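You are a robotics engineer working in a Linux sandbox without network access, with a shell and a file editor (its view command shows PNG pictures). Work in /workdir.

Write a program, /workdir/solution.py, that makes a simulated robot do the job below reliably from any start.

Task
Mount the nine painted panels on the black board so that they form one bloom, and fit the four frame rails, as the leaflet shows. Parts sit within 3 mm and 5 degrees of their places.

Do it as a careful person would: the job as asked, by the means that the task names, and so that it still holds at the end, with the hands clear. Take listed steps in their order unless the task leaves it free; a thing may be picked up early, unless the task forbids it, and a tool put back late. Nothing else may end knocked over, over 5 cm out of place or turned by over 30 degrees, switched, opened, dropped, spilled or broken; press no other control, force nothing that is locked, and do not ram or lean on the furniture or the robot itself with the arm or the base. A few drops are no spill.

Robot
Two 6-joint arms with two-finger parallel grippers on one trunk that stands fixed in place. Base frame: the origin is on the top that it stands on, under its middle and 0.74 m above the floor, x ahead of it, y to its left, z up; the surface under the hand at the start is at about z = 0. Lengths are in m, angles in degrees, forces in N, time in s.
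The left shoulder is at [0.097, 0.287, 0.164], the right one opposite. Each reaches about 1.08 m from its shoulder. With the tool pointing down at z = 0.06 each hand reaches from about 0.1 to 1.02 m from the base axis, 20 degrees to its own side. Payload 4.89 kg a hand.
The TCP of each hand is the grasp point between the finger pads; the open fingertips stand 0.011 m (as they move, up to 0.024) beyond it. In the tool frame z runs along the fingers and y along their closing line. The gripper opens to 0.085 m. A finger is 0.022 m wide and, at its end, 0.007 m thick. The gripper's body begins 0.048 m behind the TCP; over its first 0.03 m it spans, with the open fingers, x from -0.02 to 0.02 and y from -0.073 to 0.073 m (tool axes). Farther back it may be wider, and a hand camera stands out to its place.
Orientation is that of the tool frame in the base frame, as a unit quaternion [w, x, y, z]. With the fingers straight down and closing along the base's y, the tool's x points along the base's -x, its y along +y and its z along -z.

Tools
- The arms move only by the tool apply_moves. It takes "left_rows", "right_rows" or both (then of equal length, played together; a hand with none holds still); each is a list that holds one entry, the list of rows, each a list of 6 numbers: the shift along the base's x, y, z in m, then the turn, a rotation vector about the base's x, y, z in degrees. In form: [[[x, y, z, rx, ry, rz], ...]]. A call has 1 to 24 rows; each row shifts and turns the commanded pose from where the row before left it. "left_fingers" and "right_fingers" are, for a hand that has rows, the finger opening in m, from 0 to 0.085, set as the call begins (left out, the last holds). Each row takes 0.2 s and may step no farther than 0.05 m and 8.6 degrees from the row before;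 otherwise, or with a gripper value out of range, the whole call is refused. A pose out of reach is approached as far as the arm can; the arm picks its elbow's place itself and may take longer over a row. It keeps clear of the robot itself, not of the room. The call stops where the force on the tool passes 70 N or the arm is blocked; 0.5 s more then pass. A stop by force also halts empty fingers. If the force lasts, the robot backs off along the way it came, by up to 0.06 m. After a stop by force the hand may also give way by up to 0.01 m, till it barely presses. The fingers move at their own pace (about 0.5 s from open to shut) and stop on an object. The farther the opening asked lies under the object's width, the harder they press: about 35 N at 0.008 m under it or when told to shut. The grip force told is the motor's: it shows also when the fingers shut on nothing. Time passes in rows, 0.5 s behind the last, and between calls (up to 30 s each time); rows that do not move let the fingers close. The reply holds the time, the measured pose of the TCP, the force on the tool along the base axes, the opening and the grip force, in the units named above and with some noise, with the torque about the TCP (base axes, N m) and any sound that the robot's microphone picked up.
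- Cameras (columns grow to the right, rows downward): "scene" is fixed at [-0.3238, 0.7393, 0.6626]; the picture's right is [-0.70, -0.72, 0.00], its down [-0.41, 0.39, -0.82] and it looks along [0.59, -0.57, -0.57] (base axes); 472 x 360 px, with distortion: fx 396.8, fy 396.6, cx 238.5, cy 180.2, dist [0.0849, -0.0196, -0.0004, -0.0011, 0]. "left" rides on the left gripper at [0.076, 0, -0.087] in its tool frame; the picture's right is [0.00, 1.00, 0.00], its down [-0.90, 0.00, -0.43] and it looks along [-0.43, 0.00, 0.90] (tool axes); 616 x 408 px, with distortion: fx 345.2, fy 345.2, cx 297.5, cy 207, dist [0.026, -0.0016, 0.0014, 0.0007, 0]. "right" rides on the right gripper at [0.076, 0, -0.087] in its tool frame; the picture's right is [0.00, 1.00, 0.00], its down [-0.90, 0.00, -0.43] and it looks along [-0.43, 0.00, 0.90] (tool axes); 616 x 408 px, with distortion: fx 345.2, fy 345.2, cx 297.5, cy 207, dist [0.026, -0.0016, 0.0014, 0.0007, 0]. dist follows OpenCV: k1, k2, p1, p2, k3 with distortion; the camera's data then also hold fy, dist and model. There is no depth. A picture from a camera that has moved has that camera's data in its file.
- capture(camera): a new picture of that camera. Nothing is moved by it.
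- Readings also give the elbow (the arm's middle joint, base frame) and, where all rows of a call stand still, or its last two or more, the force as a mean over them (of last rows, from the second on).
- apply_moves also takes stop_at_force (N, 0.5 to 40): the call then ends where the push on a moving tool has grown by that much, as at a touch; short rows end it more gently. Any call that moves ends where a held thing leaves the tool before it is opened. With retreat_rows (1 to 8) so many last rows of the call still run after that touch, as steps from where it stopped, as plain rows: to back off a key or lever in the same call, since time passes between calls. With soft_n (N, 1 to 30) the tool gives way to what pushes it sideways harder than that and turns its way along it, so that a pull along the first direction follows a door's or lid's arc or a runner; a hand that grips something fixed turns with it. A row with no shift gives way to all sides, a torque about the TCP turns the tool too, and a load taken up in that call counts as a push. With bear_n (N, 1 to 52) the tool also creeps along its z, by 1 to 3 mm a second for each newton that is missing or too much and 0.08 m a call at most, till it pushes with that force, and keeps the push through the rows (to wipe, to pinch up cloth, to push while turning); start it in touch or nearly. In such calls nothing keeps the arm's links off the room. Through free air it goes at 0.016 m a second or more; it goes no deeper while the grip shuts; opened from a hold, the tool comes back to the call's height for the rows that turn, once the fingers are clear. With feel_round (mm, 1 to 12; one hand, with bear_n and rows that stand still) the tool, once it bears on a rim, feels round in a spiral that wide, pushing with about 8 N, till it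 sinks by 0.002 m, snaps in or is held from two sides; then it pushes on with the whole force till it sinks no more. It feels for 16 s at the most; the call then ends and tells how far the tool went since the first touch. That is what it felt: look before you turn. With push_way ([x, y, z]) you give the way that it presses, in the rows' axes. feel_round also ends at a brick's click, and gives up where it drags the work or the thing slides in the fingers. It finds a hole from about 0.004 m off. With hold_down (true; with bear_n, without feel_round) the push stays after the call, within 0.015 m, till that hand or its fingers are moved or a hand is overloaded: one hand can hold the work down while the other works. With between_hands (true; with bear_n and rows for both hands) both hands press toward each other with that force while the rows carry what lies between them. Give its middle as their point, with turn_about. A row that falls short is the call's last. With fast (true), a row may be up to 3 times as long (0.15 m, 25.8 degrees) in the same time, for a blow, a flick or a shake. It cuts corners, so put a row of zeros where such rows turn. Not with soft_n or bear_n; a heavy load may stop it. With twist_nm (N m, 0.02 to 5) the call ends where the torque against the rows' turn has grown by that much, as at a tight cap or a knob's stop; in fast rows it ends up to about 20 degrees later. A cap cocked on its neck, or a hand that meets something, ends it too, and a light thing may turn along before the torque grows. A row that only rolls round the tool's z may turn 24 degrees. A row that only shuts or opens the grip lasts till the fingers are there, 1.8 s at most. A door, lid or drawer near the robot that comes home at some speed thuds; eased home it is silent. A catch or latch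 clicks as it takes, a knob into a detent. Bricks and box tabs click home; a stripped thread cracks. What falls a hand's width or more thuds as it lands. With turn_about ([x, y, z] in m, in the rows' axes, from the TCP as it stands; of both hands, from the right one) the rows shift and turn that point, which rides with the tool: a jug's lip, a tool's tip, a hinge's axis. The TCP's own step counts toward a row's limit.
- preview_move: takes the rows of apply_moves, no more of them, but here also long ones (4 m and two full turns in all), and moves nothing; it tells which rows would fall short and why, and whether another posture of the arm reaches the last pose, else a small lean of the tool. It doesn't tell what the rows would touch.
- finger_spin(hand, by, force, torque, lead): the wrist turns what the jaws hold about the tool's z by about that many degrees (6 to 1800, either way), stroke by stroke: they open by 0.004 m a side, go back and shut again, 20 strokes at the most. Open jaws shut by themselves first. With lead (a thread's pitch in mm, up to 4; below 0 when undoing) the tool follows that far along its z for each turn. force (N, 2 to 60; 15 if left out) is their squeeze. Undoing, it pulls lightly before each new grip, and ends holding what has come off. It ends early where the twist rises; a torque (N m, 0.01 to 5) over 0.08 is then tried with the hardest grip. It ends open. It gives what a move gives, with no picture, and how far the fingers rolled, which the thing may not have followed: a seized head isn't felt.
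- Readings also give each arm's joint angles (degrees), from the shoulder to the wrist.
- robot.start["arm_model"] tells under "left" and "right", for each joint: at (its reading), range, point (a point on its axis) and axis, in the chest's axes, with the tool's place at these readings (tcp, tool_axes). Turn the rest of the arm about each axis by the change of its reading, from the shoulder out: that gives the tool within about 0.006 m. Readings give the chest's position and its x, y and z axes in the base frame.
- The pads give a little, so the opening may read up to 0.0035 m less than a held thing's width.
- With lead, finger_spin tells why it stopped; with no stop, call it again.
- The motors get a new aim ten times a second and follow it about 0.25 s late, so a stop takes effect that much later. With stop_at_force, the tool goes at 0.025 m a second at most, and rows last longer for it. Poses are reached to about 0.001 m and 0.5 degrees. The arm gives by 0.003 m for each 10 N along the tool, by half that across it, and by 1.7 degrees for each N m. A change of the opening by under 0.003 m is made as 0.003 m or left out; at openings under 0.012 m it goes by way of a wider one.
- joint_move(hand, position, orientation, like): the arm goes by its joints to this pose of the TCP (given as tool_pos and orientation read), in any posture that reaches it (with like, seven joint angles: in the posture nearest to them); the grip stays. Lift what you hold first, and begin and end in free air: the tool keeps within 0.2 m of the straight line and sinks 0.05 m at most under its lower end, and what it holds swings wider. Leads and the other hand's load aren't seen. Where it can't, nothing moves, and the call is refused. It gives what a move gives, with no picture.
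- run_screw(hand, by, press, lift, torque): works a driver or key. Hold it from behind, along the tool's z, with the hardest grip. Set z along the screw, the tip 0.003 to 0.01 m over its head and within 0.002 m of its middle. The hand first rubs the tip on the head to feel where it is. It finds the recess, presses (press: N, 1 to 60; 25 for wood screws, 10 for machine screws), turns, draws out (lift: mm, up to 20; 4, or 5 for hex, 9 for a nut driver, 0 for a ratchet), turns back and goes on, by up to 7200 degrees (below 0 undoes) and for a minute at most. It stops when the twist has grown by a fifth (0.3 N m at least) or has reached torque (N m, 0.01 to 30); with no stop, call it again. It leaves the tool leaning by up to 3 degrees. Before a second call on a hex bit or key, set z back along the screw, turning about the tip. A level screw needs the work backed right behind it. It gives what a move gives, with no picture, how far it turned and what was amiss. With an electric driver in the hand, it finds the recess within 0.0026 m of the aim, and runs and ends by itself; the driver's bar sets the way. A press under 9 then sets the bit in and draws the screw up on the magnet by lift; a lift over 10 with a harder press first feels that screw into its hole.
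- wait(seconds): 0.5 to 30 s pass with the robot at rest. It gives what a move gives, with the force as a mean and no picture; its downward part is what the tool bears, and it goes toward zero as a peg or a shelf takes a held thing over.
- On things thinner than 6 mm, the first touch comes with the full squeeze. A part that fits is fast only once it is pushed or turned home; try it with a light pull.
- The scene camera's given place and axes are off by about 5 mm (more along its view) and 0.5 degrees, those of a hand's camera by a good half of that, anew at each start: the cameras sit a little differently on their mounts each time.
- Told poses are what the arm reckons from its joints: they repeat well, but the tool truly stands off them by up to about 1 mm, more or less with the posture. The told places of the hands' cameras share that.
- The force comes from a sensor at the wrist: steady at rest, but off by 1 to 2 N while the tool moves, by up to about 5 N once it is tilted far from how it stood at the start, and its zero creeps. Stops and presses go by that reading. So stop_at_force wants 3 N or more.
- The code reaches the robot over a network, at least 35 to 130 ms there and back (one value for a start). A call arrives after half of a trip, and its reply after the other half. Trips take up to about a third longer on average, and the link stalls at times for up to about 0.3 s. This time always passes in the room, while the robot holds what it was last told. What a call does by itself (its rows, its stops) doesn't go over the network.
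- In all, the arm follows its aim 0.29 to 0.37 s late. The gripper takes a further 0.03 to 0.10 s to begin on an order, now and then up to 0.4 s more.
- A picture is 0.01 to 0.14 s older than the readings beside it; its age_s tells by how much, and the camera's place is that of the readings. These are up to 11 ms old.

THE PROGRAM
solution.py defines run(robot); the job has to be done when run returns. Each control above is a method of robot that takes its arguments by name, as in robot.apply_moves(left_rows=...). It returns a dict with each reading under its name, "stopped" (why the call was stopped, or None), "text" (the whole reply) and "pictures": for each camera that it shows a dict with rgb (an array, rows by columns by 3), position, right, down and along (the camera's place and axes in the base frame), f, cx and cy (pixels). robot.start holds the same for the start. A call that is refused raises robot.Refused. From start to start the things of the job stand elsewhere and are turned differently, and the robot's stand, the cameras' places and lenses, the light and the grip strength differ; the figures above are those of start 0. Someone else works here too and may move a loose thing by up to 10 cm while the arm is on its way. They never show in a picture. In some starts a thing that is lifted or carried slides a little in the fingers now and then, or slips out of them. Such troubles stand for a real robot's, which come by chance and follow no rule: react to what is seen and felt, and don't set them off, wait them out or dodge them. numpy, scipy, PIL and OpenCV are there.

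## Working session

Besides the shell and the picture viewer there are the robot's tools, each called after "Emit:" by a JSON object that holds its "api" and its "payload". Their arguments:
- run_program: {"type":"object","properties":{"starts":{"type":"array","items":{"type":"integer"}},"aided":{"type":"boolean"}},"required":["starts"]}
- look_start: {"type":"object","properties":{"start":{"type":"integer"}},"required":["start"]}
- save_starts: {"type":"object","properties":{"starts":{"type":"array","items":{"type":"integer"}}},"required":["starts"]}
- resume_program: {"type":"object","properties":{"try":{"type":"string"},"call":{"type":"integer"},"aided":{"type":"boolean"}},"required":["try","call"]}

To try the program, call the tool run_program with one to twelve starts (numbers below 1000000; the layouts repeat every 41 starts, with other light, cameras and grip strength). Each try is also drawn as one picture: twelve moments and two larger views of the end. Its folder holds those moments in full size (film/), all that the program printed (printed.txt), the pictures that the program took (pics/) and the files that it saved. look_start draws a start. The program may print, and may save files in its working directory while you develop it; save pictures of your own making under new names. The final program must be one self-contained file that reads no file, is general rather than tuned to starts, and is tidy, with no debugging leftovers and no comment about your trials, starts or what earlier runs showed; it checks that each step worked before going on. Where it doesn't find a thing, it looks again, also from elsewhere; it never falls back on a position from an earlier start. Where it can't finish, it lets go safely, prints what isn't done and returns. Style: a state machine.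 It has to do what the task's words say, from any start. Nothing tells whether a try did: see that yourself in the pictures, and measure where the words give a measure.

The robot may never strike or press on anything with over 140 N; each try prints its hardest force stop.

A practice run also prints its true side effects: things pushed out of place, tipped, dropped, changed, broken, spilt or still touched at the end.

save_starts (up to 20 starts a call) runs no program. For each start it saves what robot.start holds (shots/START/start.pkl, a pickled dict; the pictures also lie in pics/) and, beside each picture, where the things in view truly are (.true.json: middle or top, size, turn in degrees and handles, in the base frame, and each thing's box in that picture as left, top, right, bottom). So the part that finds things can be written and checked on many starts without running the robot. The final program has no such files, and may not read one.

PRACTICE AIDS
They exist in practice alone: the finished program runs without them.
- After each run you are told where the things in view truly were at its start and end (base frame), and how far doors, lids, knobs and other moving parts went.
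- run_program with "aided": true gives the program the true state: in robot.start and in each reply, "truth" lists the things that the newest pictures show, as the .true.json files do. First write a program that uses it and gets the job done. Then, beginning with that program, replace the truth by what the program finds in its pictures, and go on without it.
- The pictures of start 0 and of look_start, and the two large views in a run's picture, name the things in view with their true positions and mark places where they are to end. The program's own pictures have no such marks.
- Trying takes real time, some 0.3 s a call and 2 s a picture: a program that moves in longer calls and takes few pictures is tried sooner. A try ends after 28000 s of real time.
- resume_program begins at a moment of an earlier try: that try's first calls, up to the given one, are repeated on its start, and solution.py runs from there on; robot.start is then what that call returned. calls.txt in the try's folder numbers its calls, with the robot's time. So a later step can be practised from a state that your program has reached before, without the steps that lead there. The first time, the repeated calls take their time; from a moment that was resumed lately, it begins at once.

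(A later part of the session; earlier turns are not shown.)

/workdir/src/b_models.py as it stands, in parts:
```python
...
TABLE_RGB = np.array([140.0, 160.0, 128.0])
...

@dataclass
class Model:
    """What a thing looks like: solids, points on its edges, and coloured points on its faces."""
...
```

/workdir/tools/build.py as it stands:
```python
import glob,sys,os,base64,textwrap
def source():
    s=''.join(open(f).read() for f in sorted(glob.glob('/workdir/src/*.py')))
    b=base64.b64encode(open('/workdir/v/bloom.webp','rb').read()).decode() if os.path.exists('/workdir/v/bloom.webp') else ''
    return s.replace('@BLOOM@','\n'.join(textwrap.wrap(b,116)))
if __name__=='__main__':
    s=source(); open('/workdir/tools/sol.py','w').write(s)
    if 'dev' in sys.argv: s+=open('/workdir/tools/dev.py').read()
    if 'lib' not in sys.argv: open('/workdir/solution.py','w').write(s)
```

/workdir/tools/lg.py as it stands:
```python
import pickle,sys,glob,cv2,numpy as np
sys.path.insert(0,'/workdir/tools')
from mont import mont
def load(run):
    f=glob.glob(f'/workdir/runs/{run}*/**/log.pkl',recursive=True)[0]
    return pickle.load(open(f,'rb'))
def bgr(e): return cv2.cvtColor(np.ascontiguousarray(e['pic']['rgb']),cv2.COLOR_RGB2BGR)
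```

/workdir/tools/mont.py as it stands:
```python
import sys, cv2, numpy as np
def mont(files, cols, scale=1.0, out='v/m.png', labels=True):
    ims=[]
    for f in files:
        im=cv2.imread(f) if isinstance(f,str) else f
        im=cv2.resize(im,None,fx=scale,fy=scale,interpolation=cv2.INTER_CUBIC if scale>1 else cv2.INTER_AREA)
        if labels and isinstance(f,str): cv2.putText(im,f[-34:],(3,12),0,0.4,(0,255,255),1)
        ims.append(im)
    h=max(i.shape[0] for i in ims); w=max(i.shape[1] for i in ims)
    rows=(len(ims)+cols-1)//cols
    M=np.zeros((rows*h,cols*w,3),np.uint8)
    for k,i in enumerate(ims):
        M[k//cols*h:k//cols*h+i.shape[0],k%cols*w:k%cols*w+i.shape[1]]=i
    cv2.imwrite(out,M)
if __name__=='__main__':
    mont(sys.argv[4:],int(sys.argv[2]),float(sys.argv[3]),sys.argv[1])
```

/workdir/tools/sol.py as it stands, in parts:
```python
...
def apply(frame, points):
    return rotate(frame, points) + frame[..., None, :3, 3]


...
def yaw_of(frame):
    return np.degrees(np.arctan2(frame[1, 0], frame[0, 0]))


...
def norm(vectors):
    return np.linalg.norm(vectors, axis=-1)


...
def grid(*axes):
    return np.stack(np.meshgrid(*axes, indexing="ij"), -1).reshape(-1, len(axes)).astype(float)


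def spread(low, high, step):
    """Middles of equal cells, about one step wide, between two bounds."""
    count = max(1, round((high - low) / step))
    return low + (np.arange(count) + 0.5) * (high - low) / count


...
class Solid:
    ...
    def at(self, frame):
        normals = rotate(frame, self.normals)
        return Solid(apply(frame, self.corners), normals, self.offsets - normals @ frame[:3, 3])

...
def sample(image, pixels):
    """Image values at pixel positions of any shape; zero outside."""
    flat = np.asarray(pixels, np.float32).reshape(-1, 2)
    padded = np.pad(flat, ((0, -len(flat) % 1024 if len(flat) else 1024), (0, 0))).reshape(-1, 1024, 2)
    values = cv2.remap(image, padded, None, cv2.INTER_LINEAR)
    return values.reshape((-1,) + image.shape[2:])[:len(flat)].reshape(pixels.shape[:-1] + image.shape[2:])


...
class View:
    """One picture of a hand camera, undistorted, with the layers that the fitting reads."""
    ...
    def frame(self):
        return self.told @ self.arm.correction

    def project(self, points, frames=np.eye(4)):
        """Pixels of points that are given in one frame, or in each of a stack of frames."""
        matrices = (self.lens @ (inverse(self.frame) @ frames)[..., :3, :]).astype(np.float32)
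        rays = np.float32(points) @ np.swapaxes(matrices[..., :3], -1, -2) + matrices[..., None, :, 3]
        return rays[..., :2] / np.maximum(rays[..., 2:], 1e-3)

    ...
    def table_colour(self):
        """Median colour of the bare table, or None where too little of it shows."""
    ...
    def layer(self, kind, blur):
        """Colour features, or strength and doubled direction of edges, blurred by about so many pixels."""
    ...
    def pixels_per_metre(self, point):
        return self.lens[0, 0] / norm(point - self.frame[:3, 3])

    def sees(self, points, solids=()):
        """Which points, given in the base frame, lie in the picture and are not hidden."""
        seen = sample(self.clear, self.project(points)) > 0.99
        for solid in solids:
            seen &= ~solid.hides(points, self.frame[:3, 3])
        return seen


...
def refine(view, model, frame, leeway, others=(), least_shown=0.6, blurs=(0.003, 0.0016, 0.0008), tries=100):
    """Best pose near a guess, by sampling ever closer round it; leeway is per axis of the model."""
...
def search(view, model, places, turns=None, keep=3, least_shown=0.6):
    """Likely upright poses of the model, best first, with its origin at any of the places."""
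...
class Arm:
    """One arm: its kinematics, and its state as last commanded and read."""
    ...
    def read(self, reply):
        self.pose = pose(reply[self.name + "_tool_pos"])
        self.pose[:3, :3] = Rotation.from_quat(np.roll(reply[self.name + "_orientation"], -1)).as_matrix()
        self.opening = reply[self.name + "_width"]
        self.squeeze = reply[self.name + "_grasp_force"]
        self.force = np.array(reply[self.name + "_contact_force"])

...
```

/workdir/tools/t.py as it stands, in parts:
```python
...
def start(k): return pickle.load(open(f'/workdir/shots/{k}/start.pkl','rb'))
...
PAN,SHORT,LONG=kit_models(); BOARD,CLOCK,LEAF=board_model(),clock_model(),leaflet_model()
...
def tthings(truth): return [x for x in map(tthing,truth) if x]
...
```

View /workdir/v/a.png

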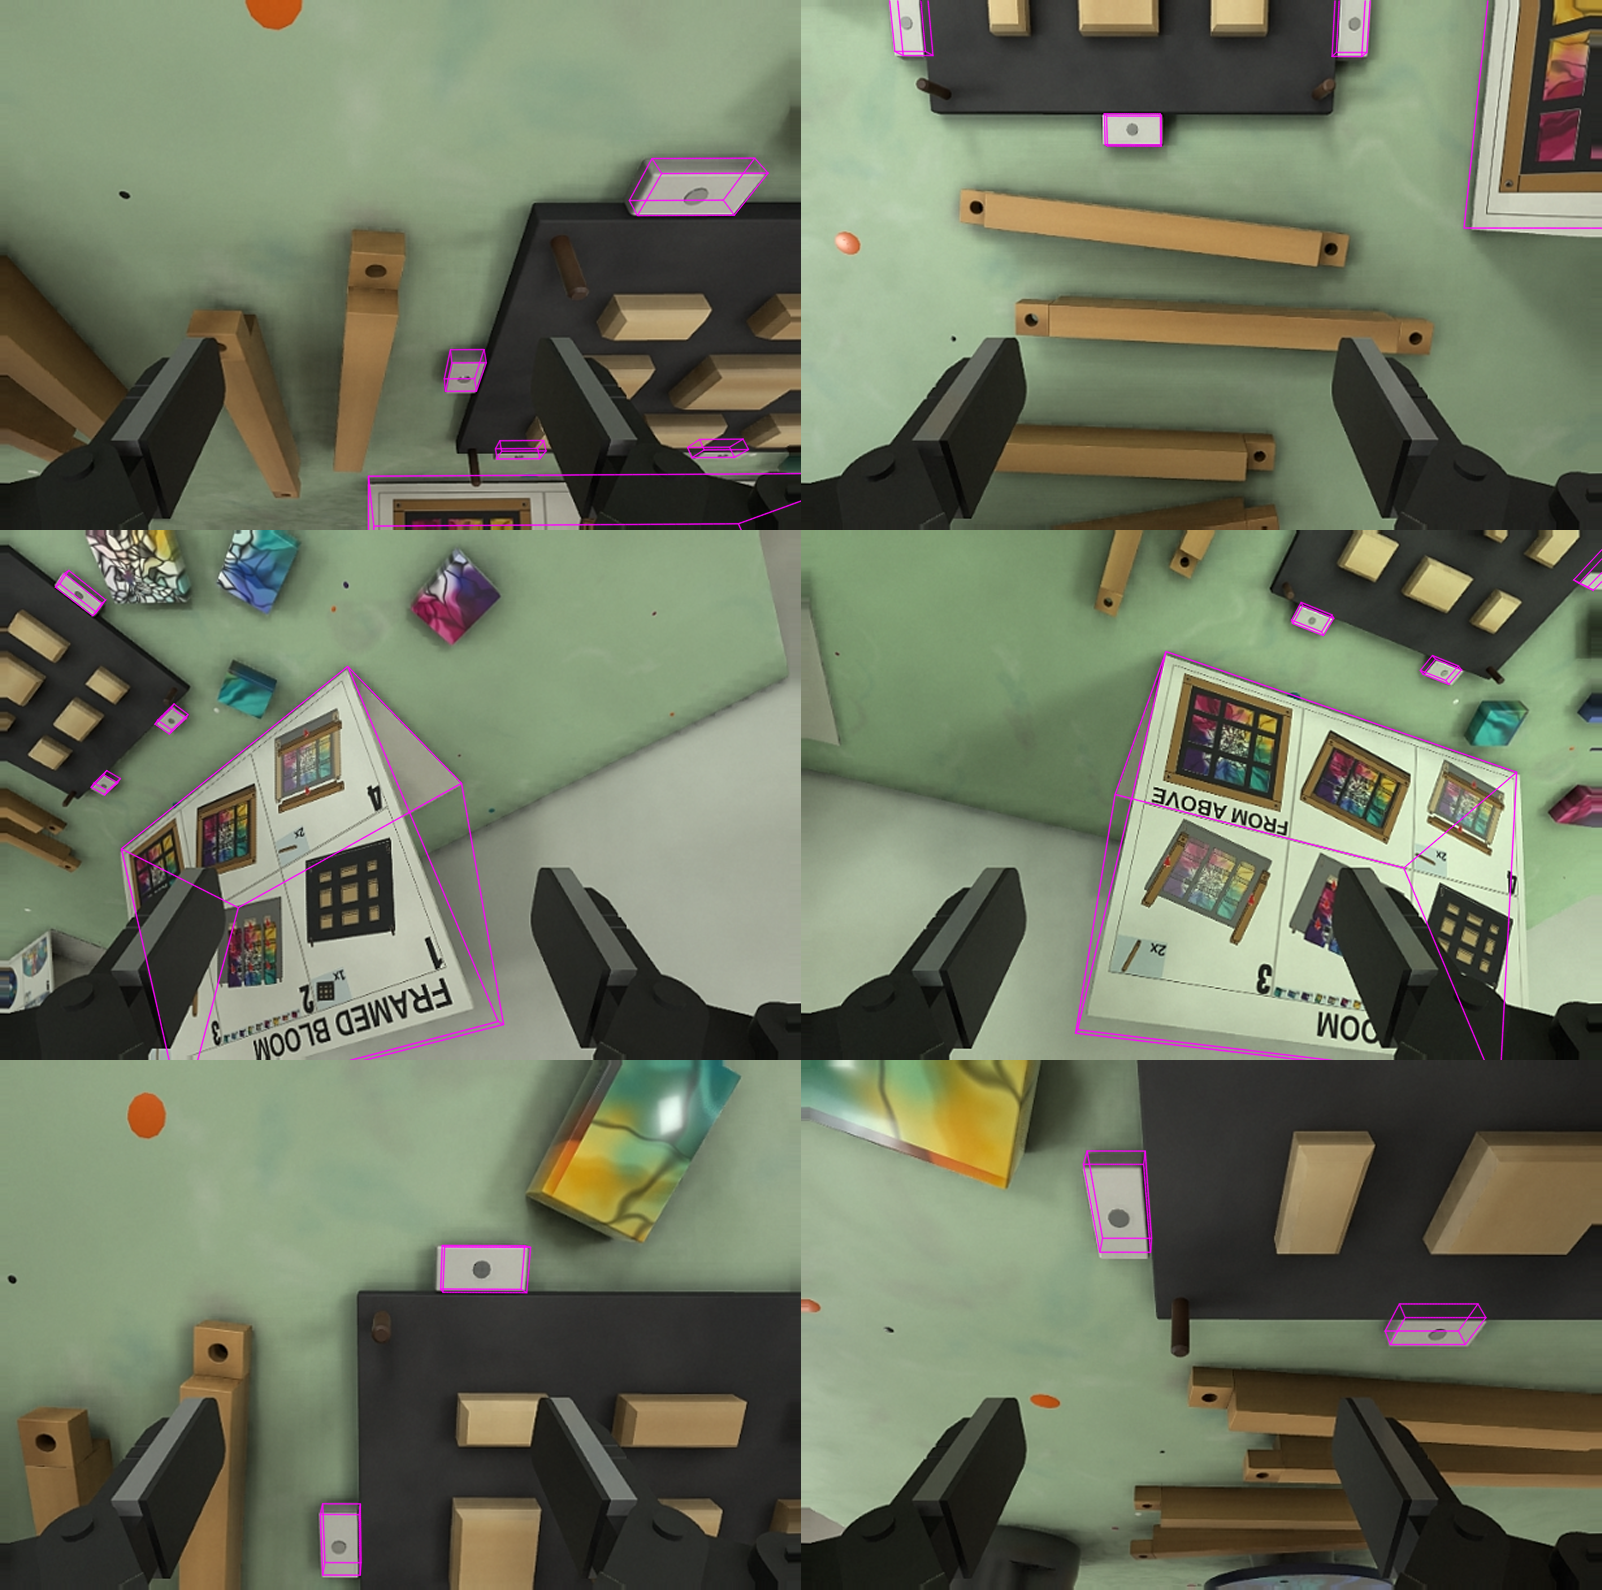

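```bash
cd /workdir; python3 tools/mont.py v/a.png 3 1.1 shots/1/pics/000_scene.png shots/8/pics/000_scene.png shots/21/pics/000_scene.png shots/24/pics/000_scene.png shots/6/pics/000_scene.png shots/33/pics/000_scene.png; ls shots/1/pics; head -c 700 shots/1/pics/000_right.true.json; python3 - <<'E'
import json,glob,collections
c=collections.Counter()
for f in glob.glob('/workdir/shots/*/pics/*.true.json'):
    d=json.load(open(f)); d=d if isinstance(d,list) else d.get('things',d)
    for t in d: c[t['name']]+=1
print(c)
E
```

```text
000_left.json
000_left.png
000_left.true.json
000_right.json
000_right.png
000_right.true.json
000_scene.json
000_scene.png
000_scene.true.json
{"time_s": 0.0, "things": [{"name": "painted panel", "centre": [0.489, 0.815, 0.009], "size": [0.038, 0.043, 0.018], "yaw": 11.0, "tilt": 0, "foot_top_z": [0.0, 0.018]}, {"name": "painted panel", "centre": [0.159, 0.746, 0.009], "size": [0.058, 0.043, 0.018], "yaw": -135.0, "tilt": 0, "foot_top_z": [0.0, 0.018]}, {"name": "painted panel", "centre": [0.282, 0.6, 0.009], "size": [0.048, 0.043, 0.018], "yaw": -144.0, "tilt": 0, "foot_top_z": [0.0, 0.018]}, {"name": "painted panel", "centre": [0.405, 0.619, 0.009], "size": [0.038, 0.054, 0.018], "yaw": -176.0, "tilt": 0, "foot_top_z": [0.0, 0.018]}, {"name": "painted panel", "centre": [0.5, 0.439, 0.009], "size": [0.058, 0.054, 0.018], "yaw": -9Counter({'painted panel': 1170, 'short frame rail': 270, 'long frame rail': 261, 'framing leaflet': 120, 'back board': 108, 'poured clock face': 69, 'clock leaflet': 30, 'clock case': 9, 'drying puck': 9, 'clock movement': 3})
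```

View /workdir/v/a.png

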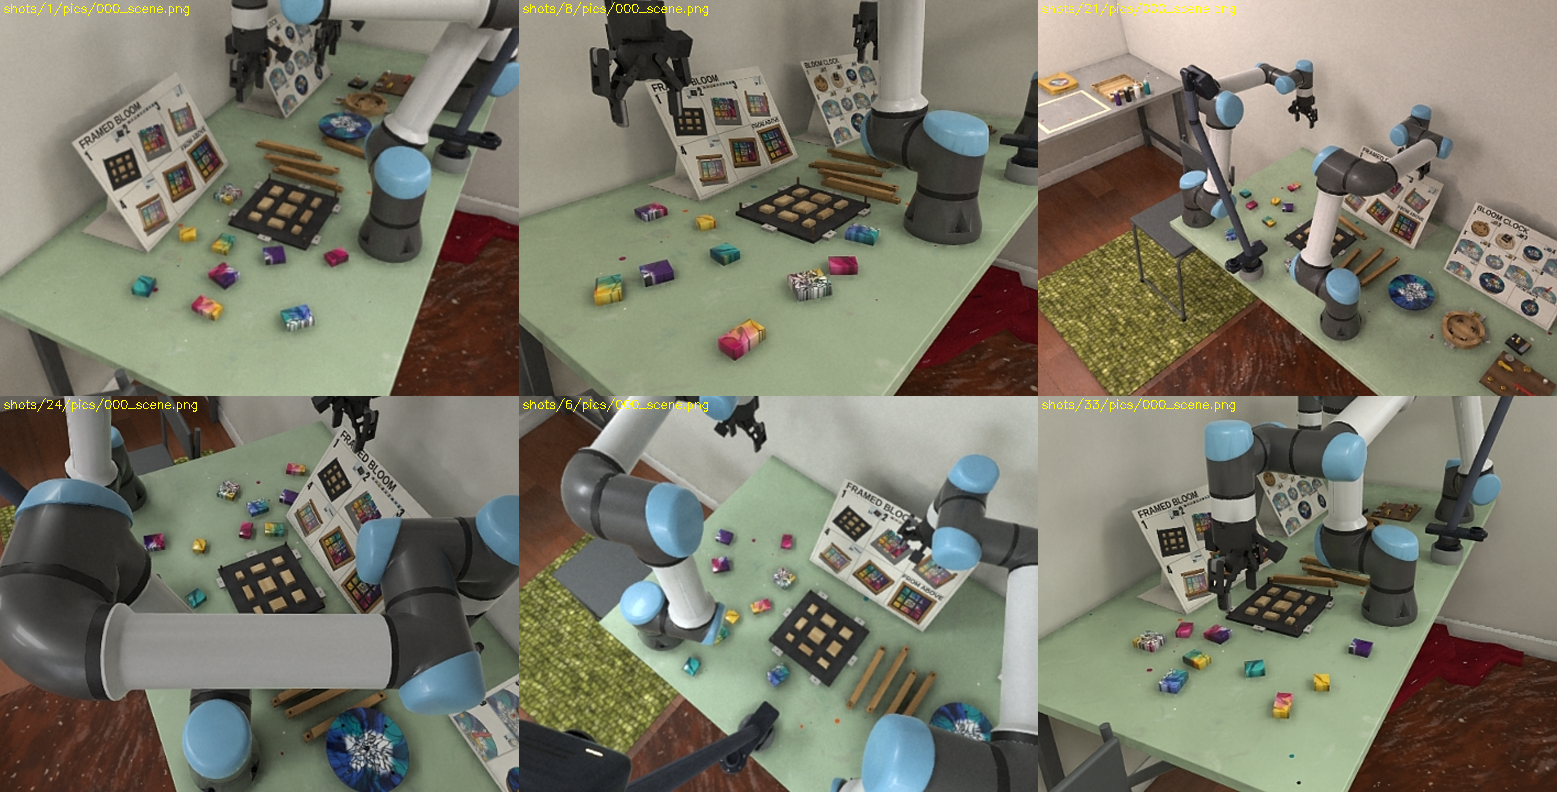

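```bash
cd /workdir; cat > tools/score1.py <<'E'
from t import *
ks=range(int(sys.argv[1]),int(sys.argv[2]))
P0=grid(spread(-.02,.7,.006),spread(-.6,1.08,.006),(0,))
for k in ks:
  s=start(k); allt={}
  for c in('left','right','scene'):
    for t in json.load(open(f'shots/{k}/pics/000_{c}.true.json'))['things']: allt[t['name'],tuple(t['centre'])]=t
  TT=tthings(allt.values())
  for h in('left','right'):
    a=Arm(h,s); v=View(s['pictures'][h],a); tc=v.table_colour()
    if tc is not None: v.balance=np.float32(TABLE_RGB/tc)
    fixed=[so.at(f) for m,f in TT if m in(LEAF,BOARD,CLOCK) for so in m.solids[:1]]
    out=[]; t0=time.time()
    for m in list(PAN.values())+[SHORT,LONG]:
        P=P0+[0,0,m.half[2]]; top=P+[0,0,m.half[2]]
        ok=v.sees(top,fixed)&(norm(top-v.frame[:3,3])<.7); P,top=P[ok],top[ok]
        if not len(P): continue
        col=sample(v.layer('colour',(.008 if m.patterned else .003)*v.pixels_per_metre(top.mean(0))),v.project(top))
        mid=m.skin_colours[0][norm(m.skin_points[:,:2])<.014].mean(0)
        d=norm((col-mid)*[.4,1,1]); P=P[np.argsort(d)[:500]]
        for f in search(v,m,P):
            f,sc=refine(v,m,f,[.004,.004,0,0,0,6 if m.patterned else 2],fixed)
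            good=[g for mm,g in TT if mm is m and norm(g[:3,3]-f[:3,3])<.012 and abs((yaw_of(g)-yaw_of(f)+m.turn_range/2)%m.turn_range-m.turn_range/2)<12]
            out.append((m.name,bool(good),sc,f))
        for mm,g in TT:
            if mm is m:
                sh=v.sees(apply(g,m.skin_points),fixed).mean()
                if sh>.85 and norm(g[:3,3]-v.frame[:3,3])<.7 and not any(o[1] and norm(o[3][:3,3]-g[:3,3])<.012 for o in out): print('  MISSED',k,h,m.name,round(sh,2),round(refine(v,m,g,[.004,.004,0,0,0,3],fixed)[1],2),round(v.pixels_per_metre(g[:3,3])))
    fmt=lambda o:f"{o[0].replace('panel ','p')[:2]}:{o[2]:.2f}"
    print(k,h,f'{time.time()-t0:.1f}s','T',' '.join(fmt(o) for o in sorted(out,key=lambda o:o[2]) if o[1]),'| F',' '.join(fmt(o) for o in sorted([o for o in out if not o[1]],key=lambda o:-o[2])[:4]))
E
sed -i 's/^@dataclass\nclass Model/X/' src/b_models.py; python3 - <<'E'
import re
p='/workdir/src/b_models.py'; s=open(p).read(); s=s.replace('@dataclass\nclass Model','@dataclass(eq=False)\nclass Model'); open(p,'w').write(s)
E
OMP_NUM_THREADS=1 python3 tools/score1.py 0 14
```

```text
0 left 2.1s T  | F sh:0.65 lo:0.64 lo:0.63 lo:0.62
0 right 2.4s T  | F lo:0.51 sh:0.42 p5:0.40 p4:0.38
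  MISSED 1 left short rail 1.0 0.87 686
1 left 2.6s T p1:0.66 p5:0.70 p6:0.73 p7:0.81 p4:0.82 p4:0.82 sh:0.90 lo:0.92 | F lo:0.88 sh:0.85 sh:0.82 lo:0.81
1 right 2.7s T p5:0.61 sh:0.87 sh:0.90 lo:0.90 | F lo:0.84 lo:0.81 sh:0.81 p4:0.49
2 left 1.7s T  | F p5:0.37 p5:0.34 p4:0.30 p4:0.29
2 right 2.0s T  | F lo:0.44 sh:0.41 sh:0.34 p5:0.33
3 left 2.1s T p5:0.56 p2:0.78 p2:0.78 | F lo:0.63 sh:0.63 lo:0.62 lo:0.62
3 right 2.4s T p6:0.73 lo:0.75 | F sh:0.78 sh:0.76 sh:0.76 lo:0.73
4 left 2.7s T p6:0.82 p1:0.86 | F sh:0.49 p1:0.47 sh:0.47 p1:0.46
4 right 2.7s T lo:0.78 lo:0.82 | F sh:0.86 sh:0.86 lo:0.78 sh:0.78
5 left 2.1s T p9:0.80 p9:0.80 | F sh:0.66 sh:0.64 sh:0.63 lo:0.63
5 right 1.8s T p9:0.57 p9:0.58 | F p6:0.49 sh:0.48 p9:0.46 sh:0.46
6 left 1.9s T p9:0.82 p9:0.82 | F lo:0.66 lo:0.65 sh:0.65 sh:0.65
6 right 1.6s T  | F sh:0.48 p5:0.34 p4:0.34 lo:0.33
7 left 2.1s T p6:0.77 p6:0.78 p6:0.78 | F lo:0.67 sh:0.66 sh:0.66 lo:0.64
7 right 1.8s T p9:0.68 | F p6:0.54 p8:0.49 p8:0.49 sh:0.45
8 left 2.5s T p6:0.76 p6:0.76 p3:0.78 p1:0.81 p4:0.83 p4:0.84 p4:0.84 p7:0.84 | F p7:0.60 p3:0.57 p3:0.52 p7:0.51
8 right 2.7s T lo:0.87 sh:0.91 sh:0.91 | F lo:0.84 lo:0.83 sh:0.81 p6:0.43
9 left 2.5s T p3:0.45 p4:0.85 p8:0.85 p8:0.85 p4:0.85 p8:0.85 p4:0.85 | F lo:0.52 sh:0.49 sh:0.49 p3:0.45
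9 right 2.5s T p4:0.81 p4:0.81 p4:0.81 | F sh:0.47 p5:0.47 p7:0.46 p7:0.45
10 left 2.5s T p9:0.39 p2:0.78 p2:0.78 | F sh:0.66 sh:0.66 sh:0.65 lo:0.64
10 right 2.0s T p8:0.83 p8:0.83 p8:0.83 | F sh:0.62 sh:0.61 sh:0.61 lo:0.55
11 left 1.9s T  | F sh:0.42 p6:0.41 sh:0.40 sh:0.39
11 right 2.4s T p6:0.74 p6:0.75 | F sh:0.60 sh:0.60 sh:0.58 lo:0.56
12 left 2.2s T p3:0.65 p9:0.84 p7:0.85 p8:0.86 p8:0.86 p8:0.86 | F p3:0.61 p7:0.60 p7:0.48 p6:0.48
12 right 2.2s T p9:0.64 | F sh:0.72 sh:0.72 sh:0.70 lo:0.66
13 left 2.5s T  | F sh:0.64 sh:0.64 lo:0.64 sh:0.63
13 right 2.1s T p7:0.77 | F p7:0.52 p4:0.49 p7:0.49 p8:0.49
```

```bash
cd /workdir; python3 - <<'E'
import json,glob,collections,numpy as np
rel=collections.defaultdict(list)
for k in range(41):
    allt={}
    for c in('left','right','scene'):
        for t in json.load(open(f'shots/{k}/pics/000_{c}.true.json'))['things']: allt[t['name'],tuple(t['centre'])]=t
    b=[t for t in allt.values() if t['name']=='back board']
    if not b: print(k,'noboard'); continue
    b=b[0]['centre']
    for t in allt.values():
        rel[t['name']].append([t['centre'][0],t['centre'][0]-b[0],t['centre'][1]-b[1],t['yaw'],*t['size'],t['foot_top_z'][1]])
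np.set_printoptions(precision=3,suppress=True,linewidth=150)
for n,v in rel.items():
    v=np.array(v); print(n,len(v)); print('  ',v.min(0)); print('  ',v.max(0))
import matplotlib; matplotlib.use('Agg'); import matplotlib.pyplot as plt
plt.figure(figsize=(11,6))
for n,v in rel.items():
    v=np.array(v); plt.plot(-v[:,2],v[:,1],'.',label=n)
plt.legend(fontsize=7); plt.axis('equal'); plt.grid(); plt.savefig('v/a.png',dpi=90)
E
```

```text
2 noboard
8 noboard
9 noboard
17 noboard
21 noboard
24 noboard
30 noboard
33 noboard
painted panel 284
   [   0.013   -0.31    -0.096 -178.       0.038    0.033    0.018    0.018]
   [  0.614   0.282   0.481 177.      0.058   0.054   0.018   0.018]
short frame rail 66
   [   0.129   -0.19    -0.382 -170.       0.214    0.018    0.022    0.022]
   [  0.451   0.119  -0.072 179.      0.214   0.018   0.022   0.022]
long frame rail 65
   [   0.087   -0.195   -0.379 -176.       0.228    0.018    0.022    0.022]
   [  0.49    0.158  -0.052 180.      0.228   0.018   0.022   0.022]
framing leaflet 32
   [   0.576    0.269   -0.131 -101.       0.42     0.193    0.265    0.265]
   [  0.682   0.35    0.105 -76.      0.42    0.193   0.265   0.265]
back board 33
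   [  0.282   0.      0.    -90.      0.228   0.214   0.031   0.031]
   [  0.332   0.      0.    -90.      0.228   0.214   0.031   0.031]
poured clock face 13
   [  0.337   0.005  -0.46  -70.      0.17    0.17    0.008   0.038]
   [  0.337   0.005  -0.46  -70.      0.17    0.17    0.008   0.038]
drying puck 1
   [  0.337   0.005  -0.46  -90.      0.08    0.08    0.03    0.03 ]
   [  0.337   0.005  -0.46  -90.      0.08    0.08    0.03    0.03 ]
clock leaflet 3
   [  0.596   0.314  -0.68  -90.      0.42    0.193   0.265   0.265]
   [  0.646   0.314  -0.68  -90.      0.42    0.193   0.265   0.265]Traceback (most recent call last):
  File "<stdin>", line 15, in <module>
ModuleNotFoundError: No module named 'matplotlib'
```

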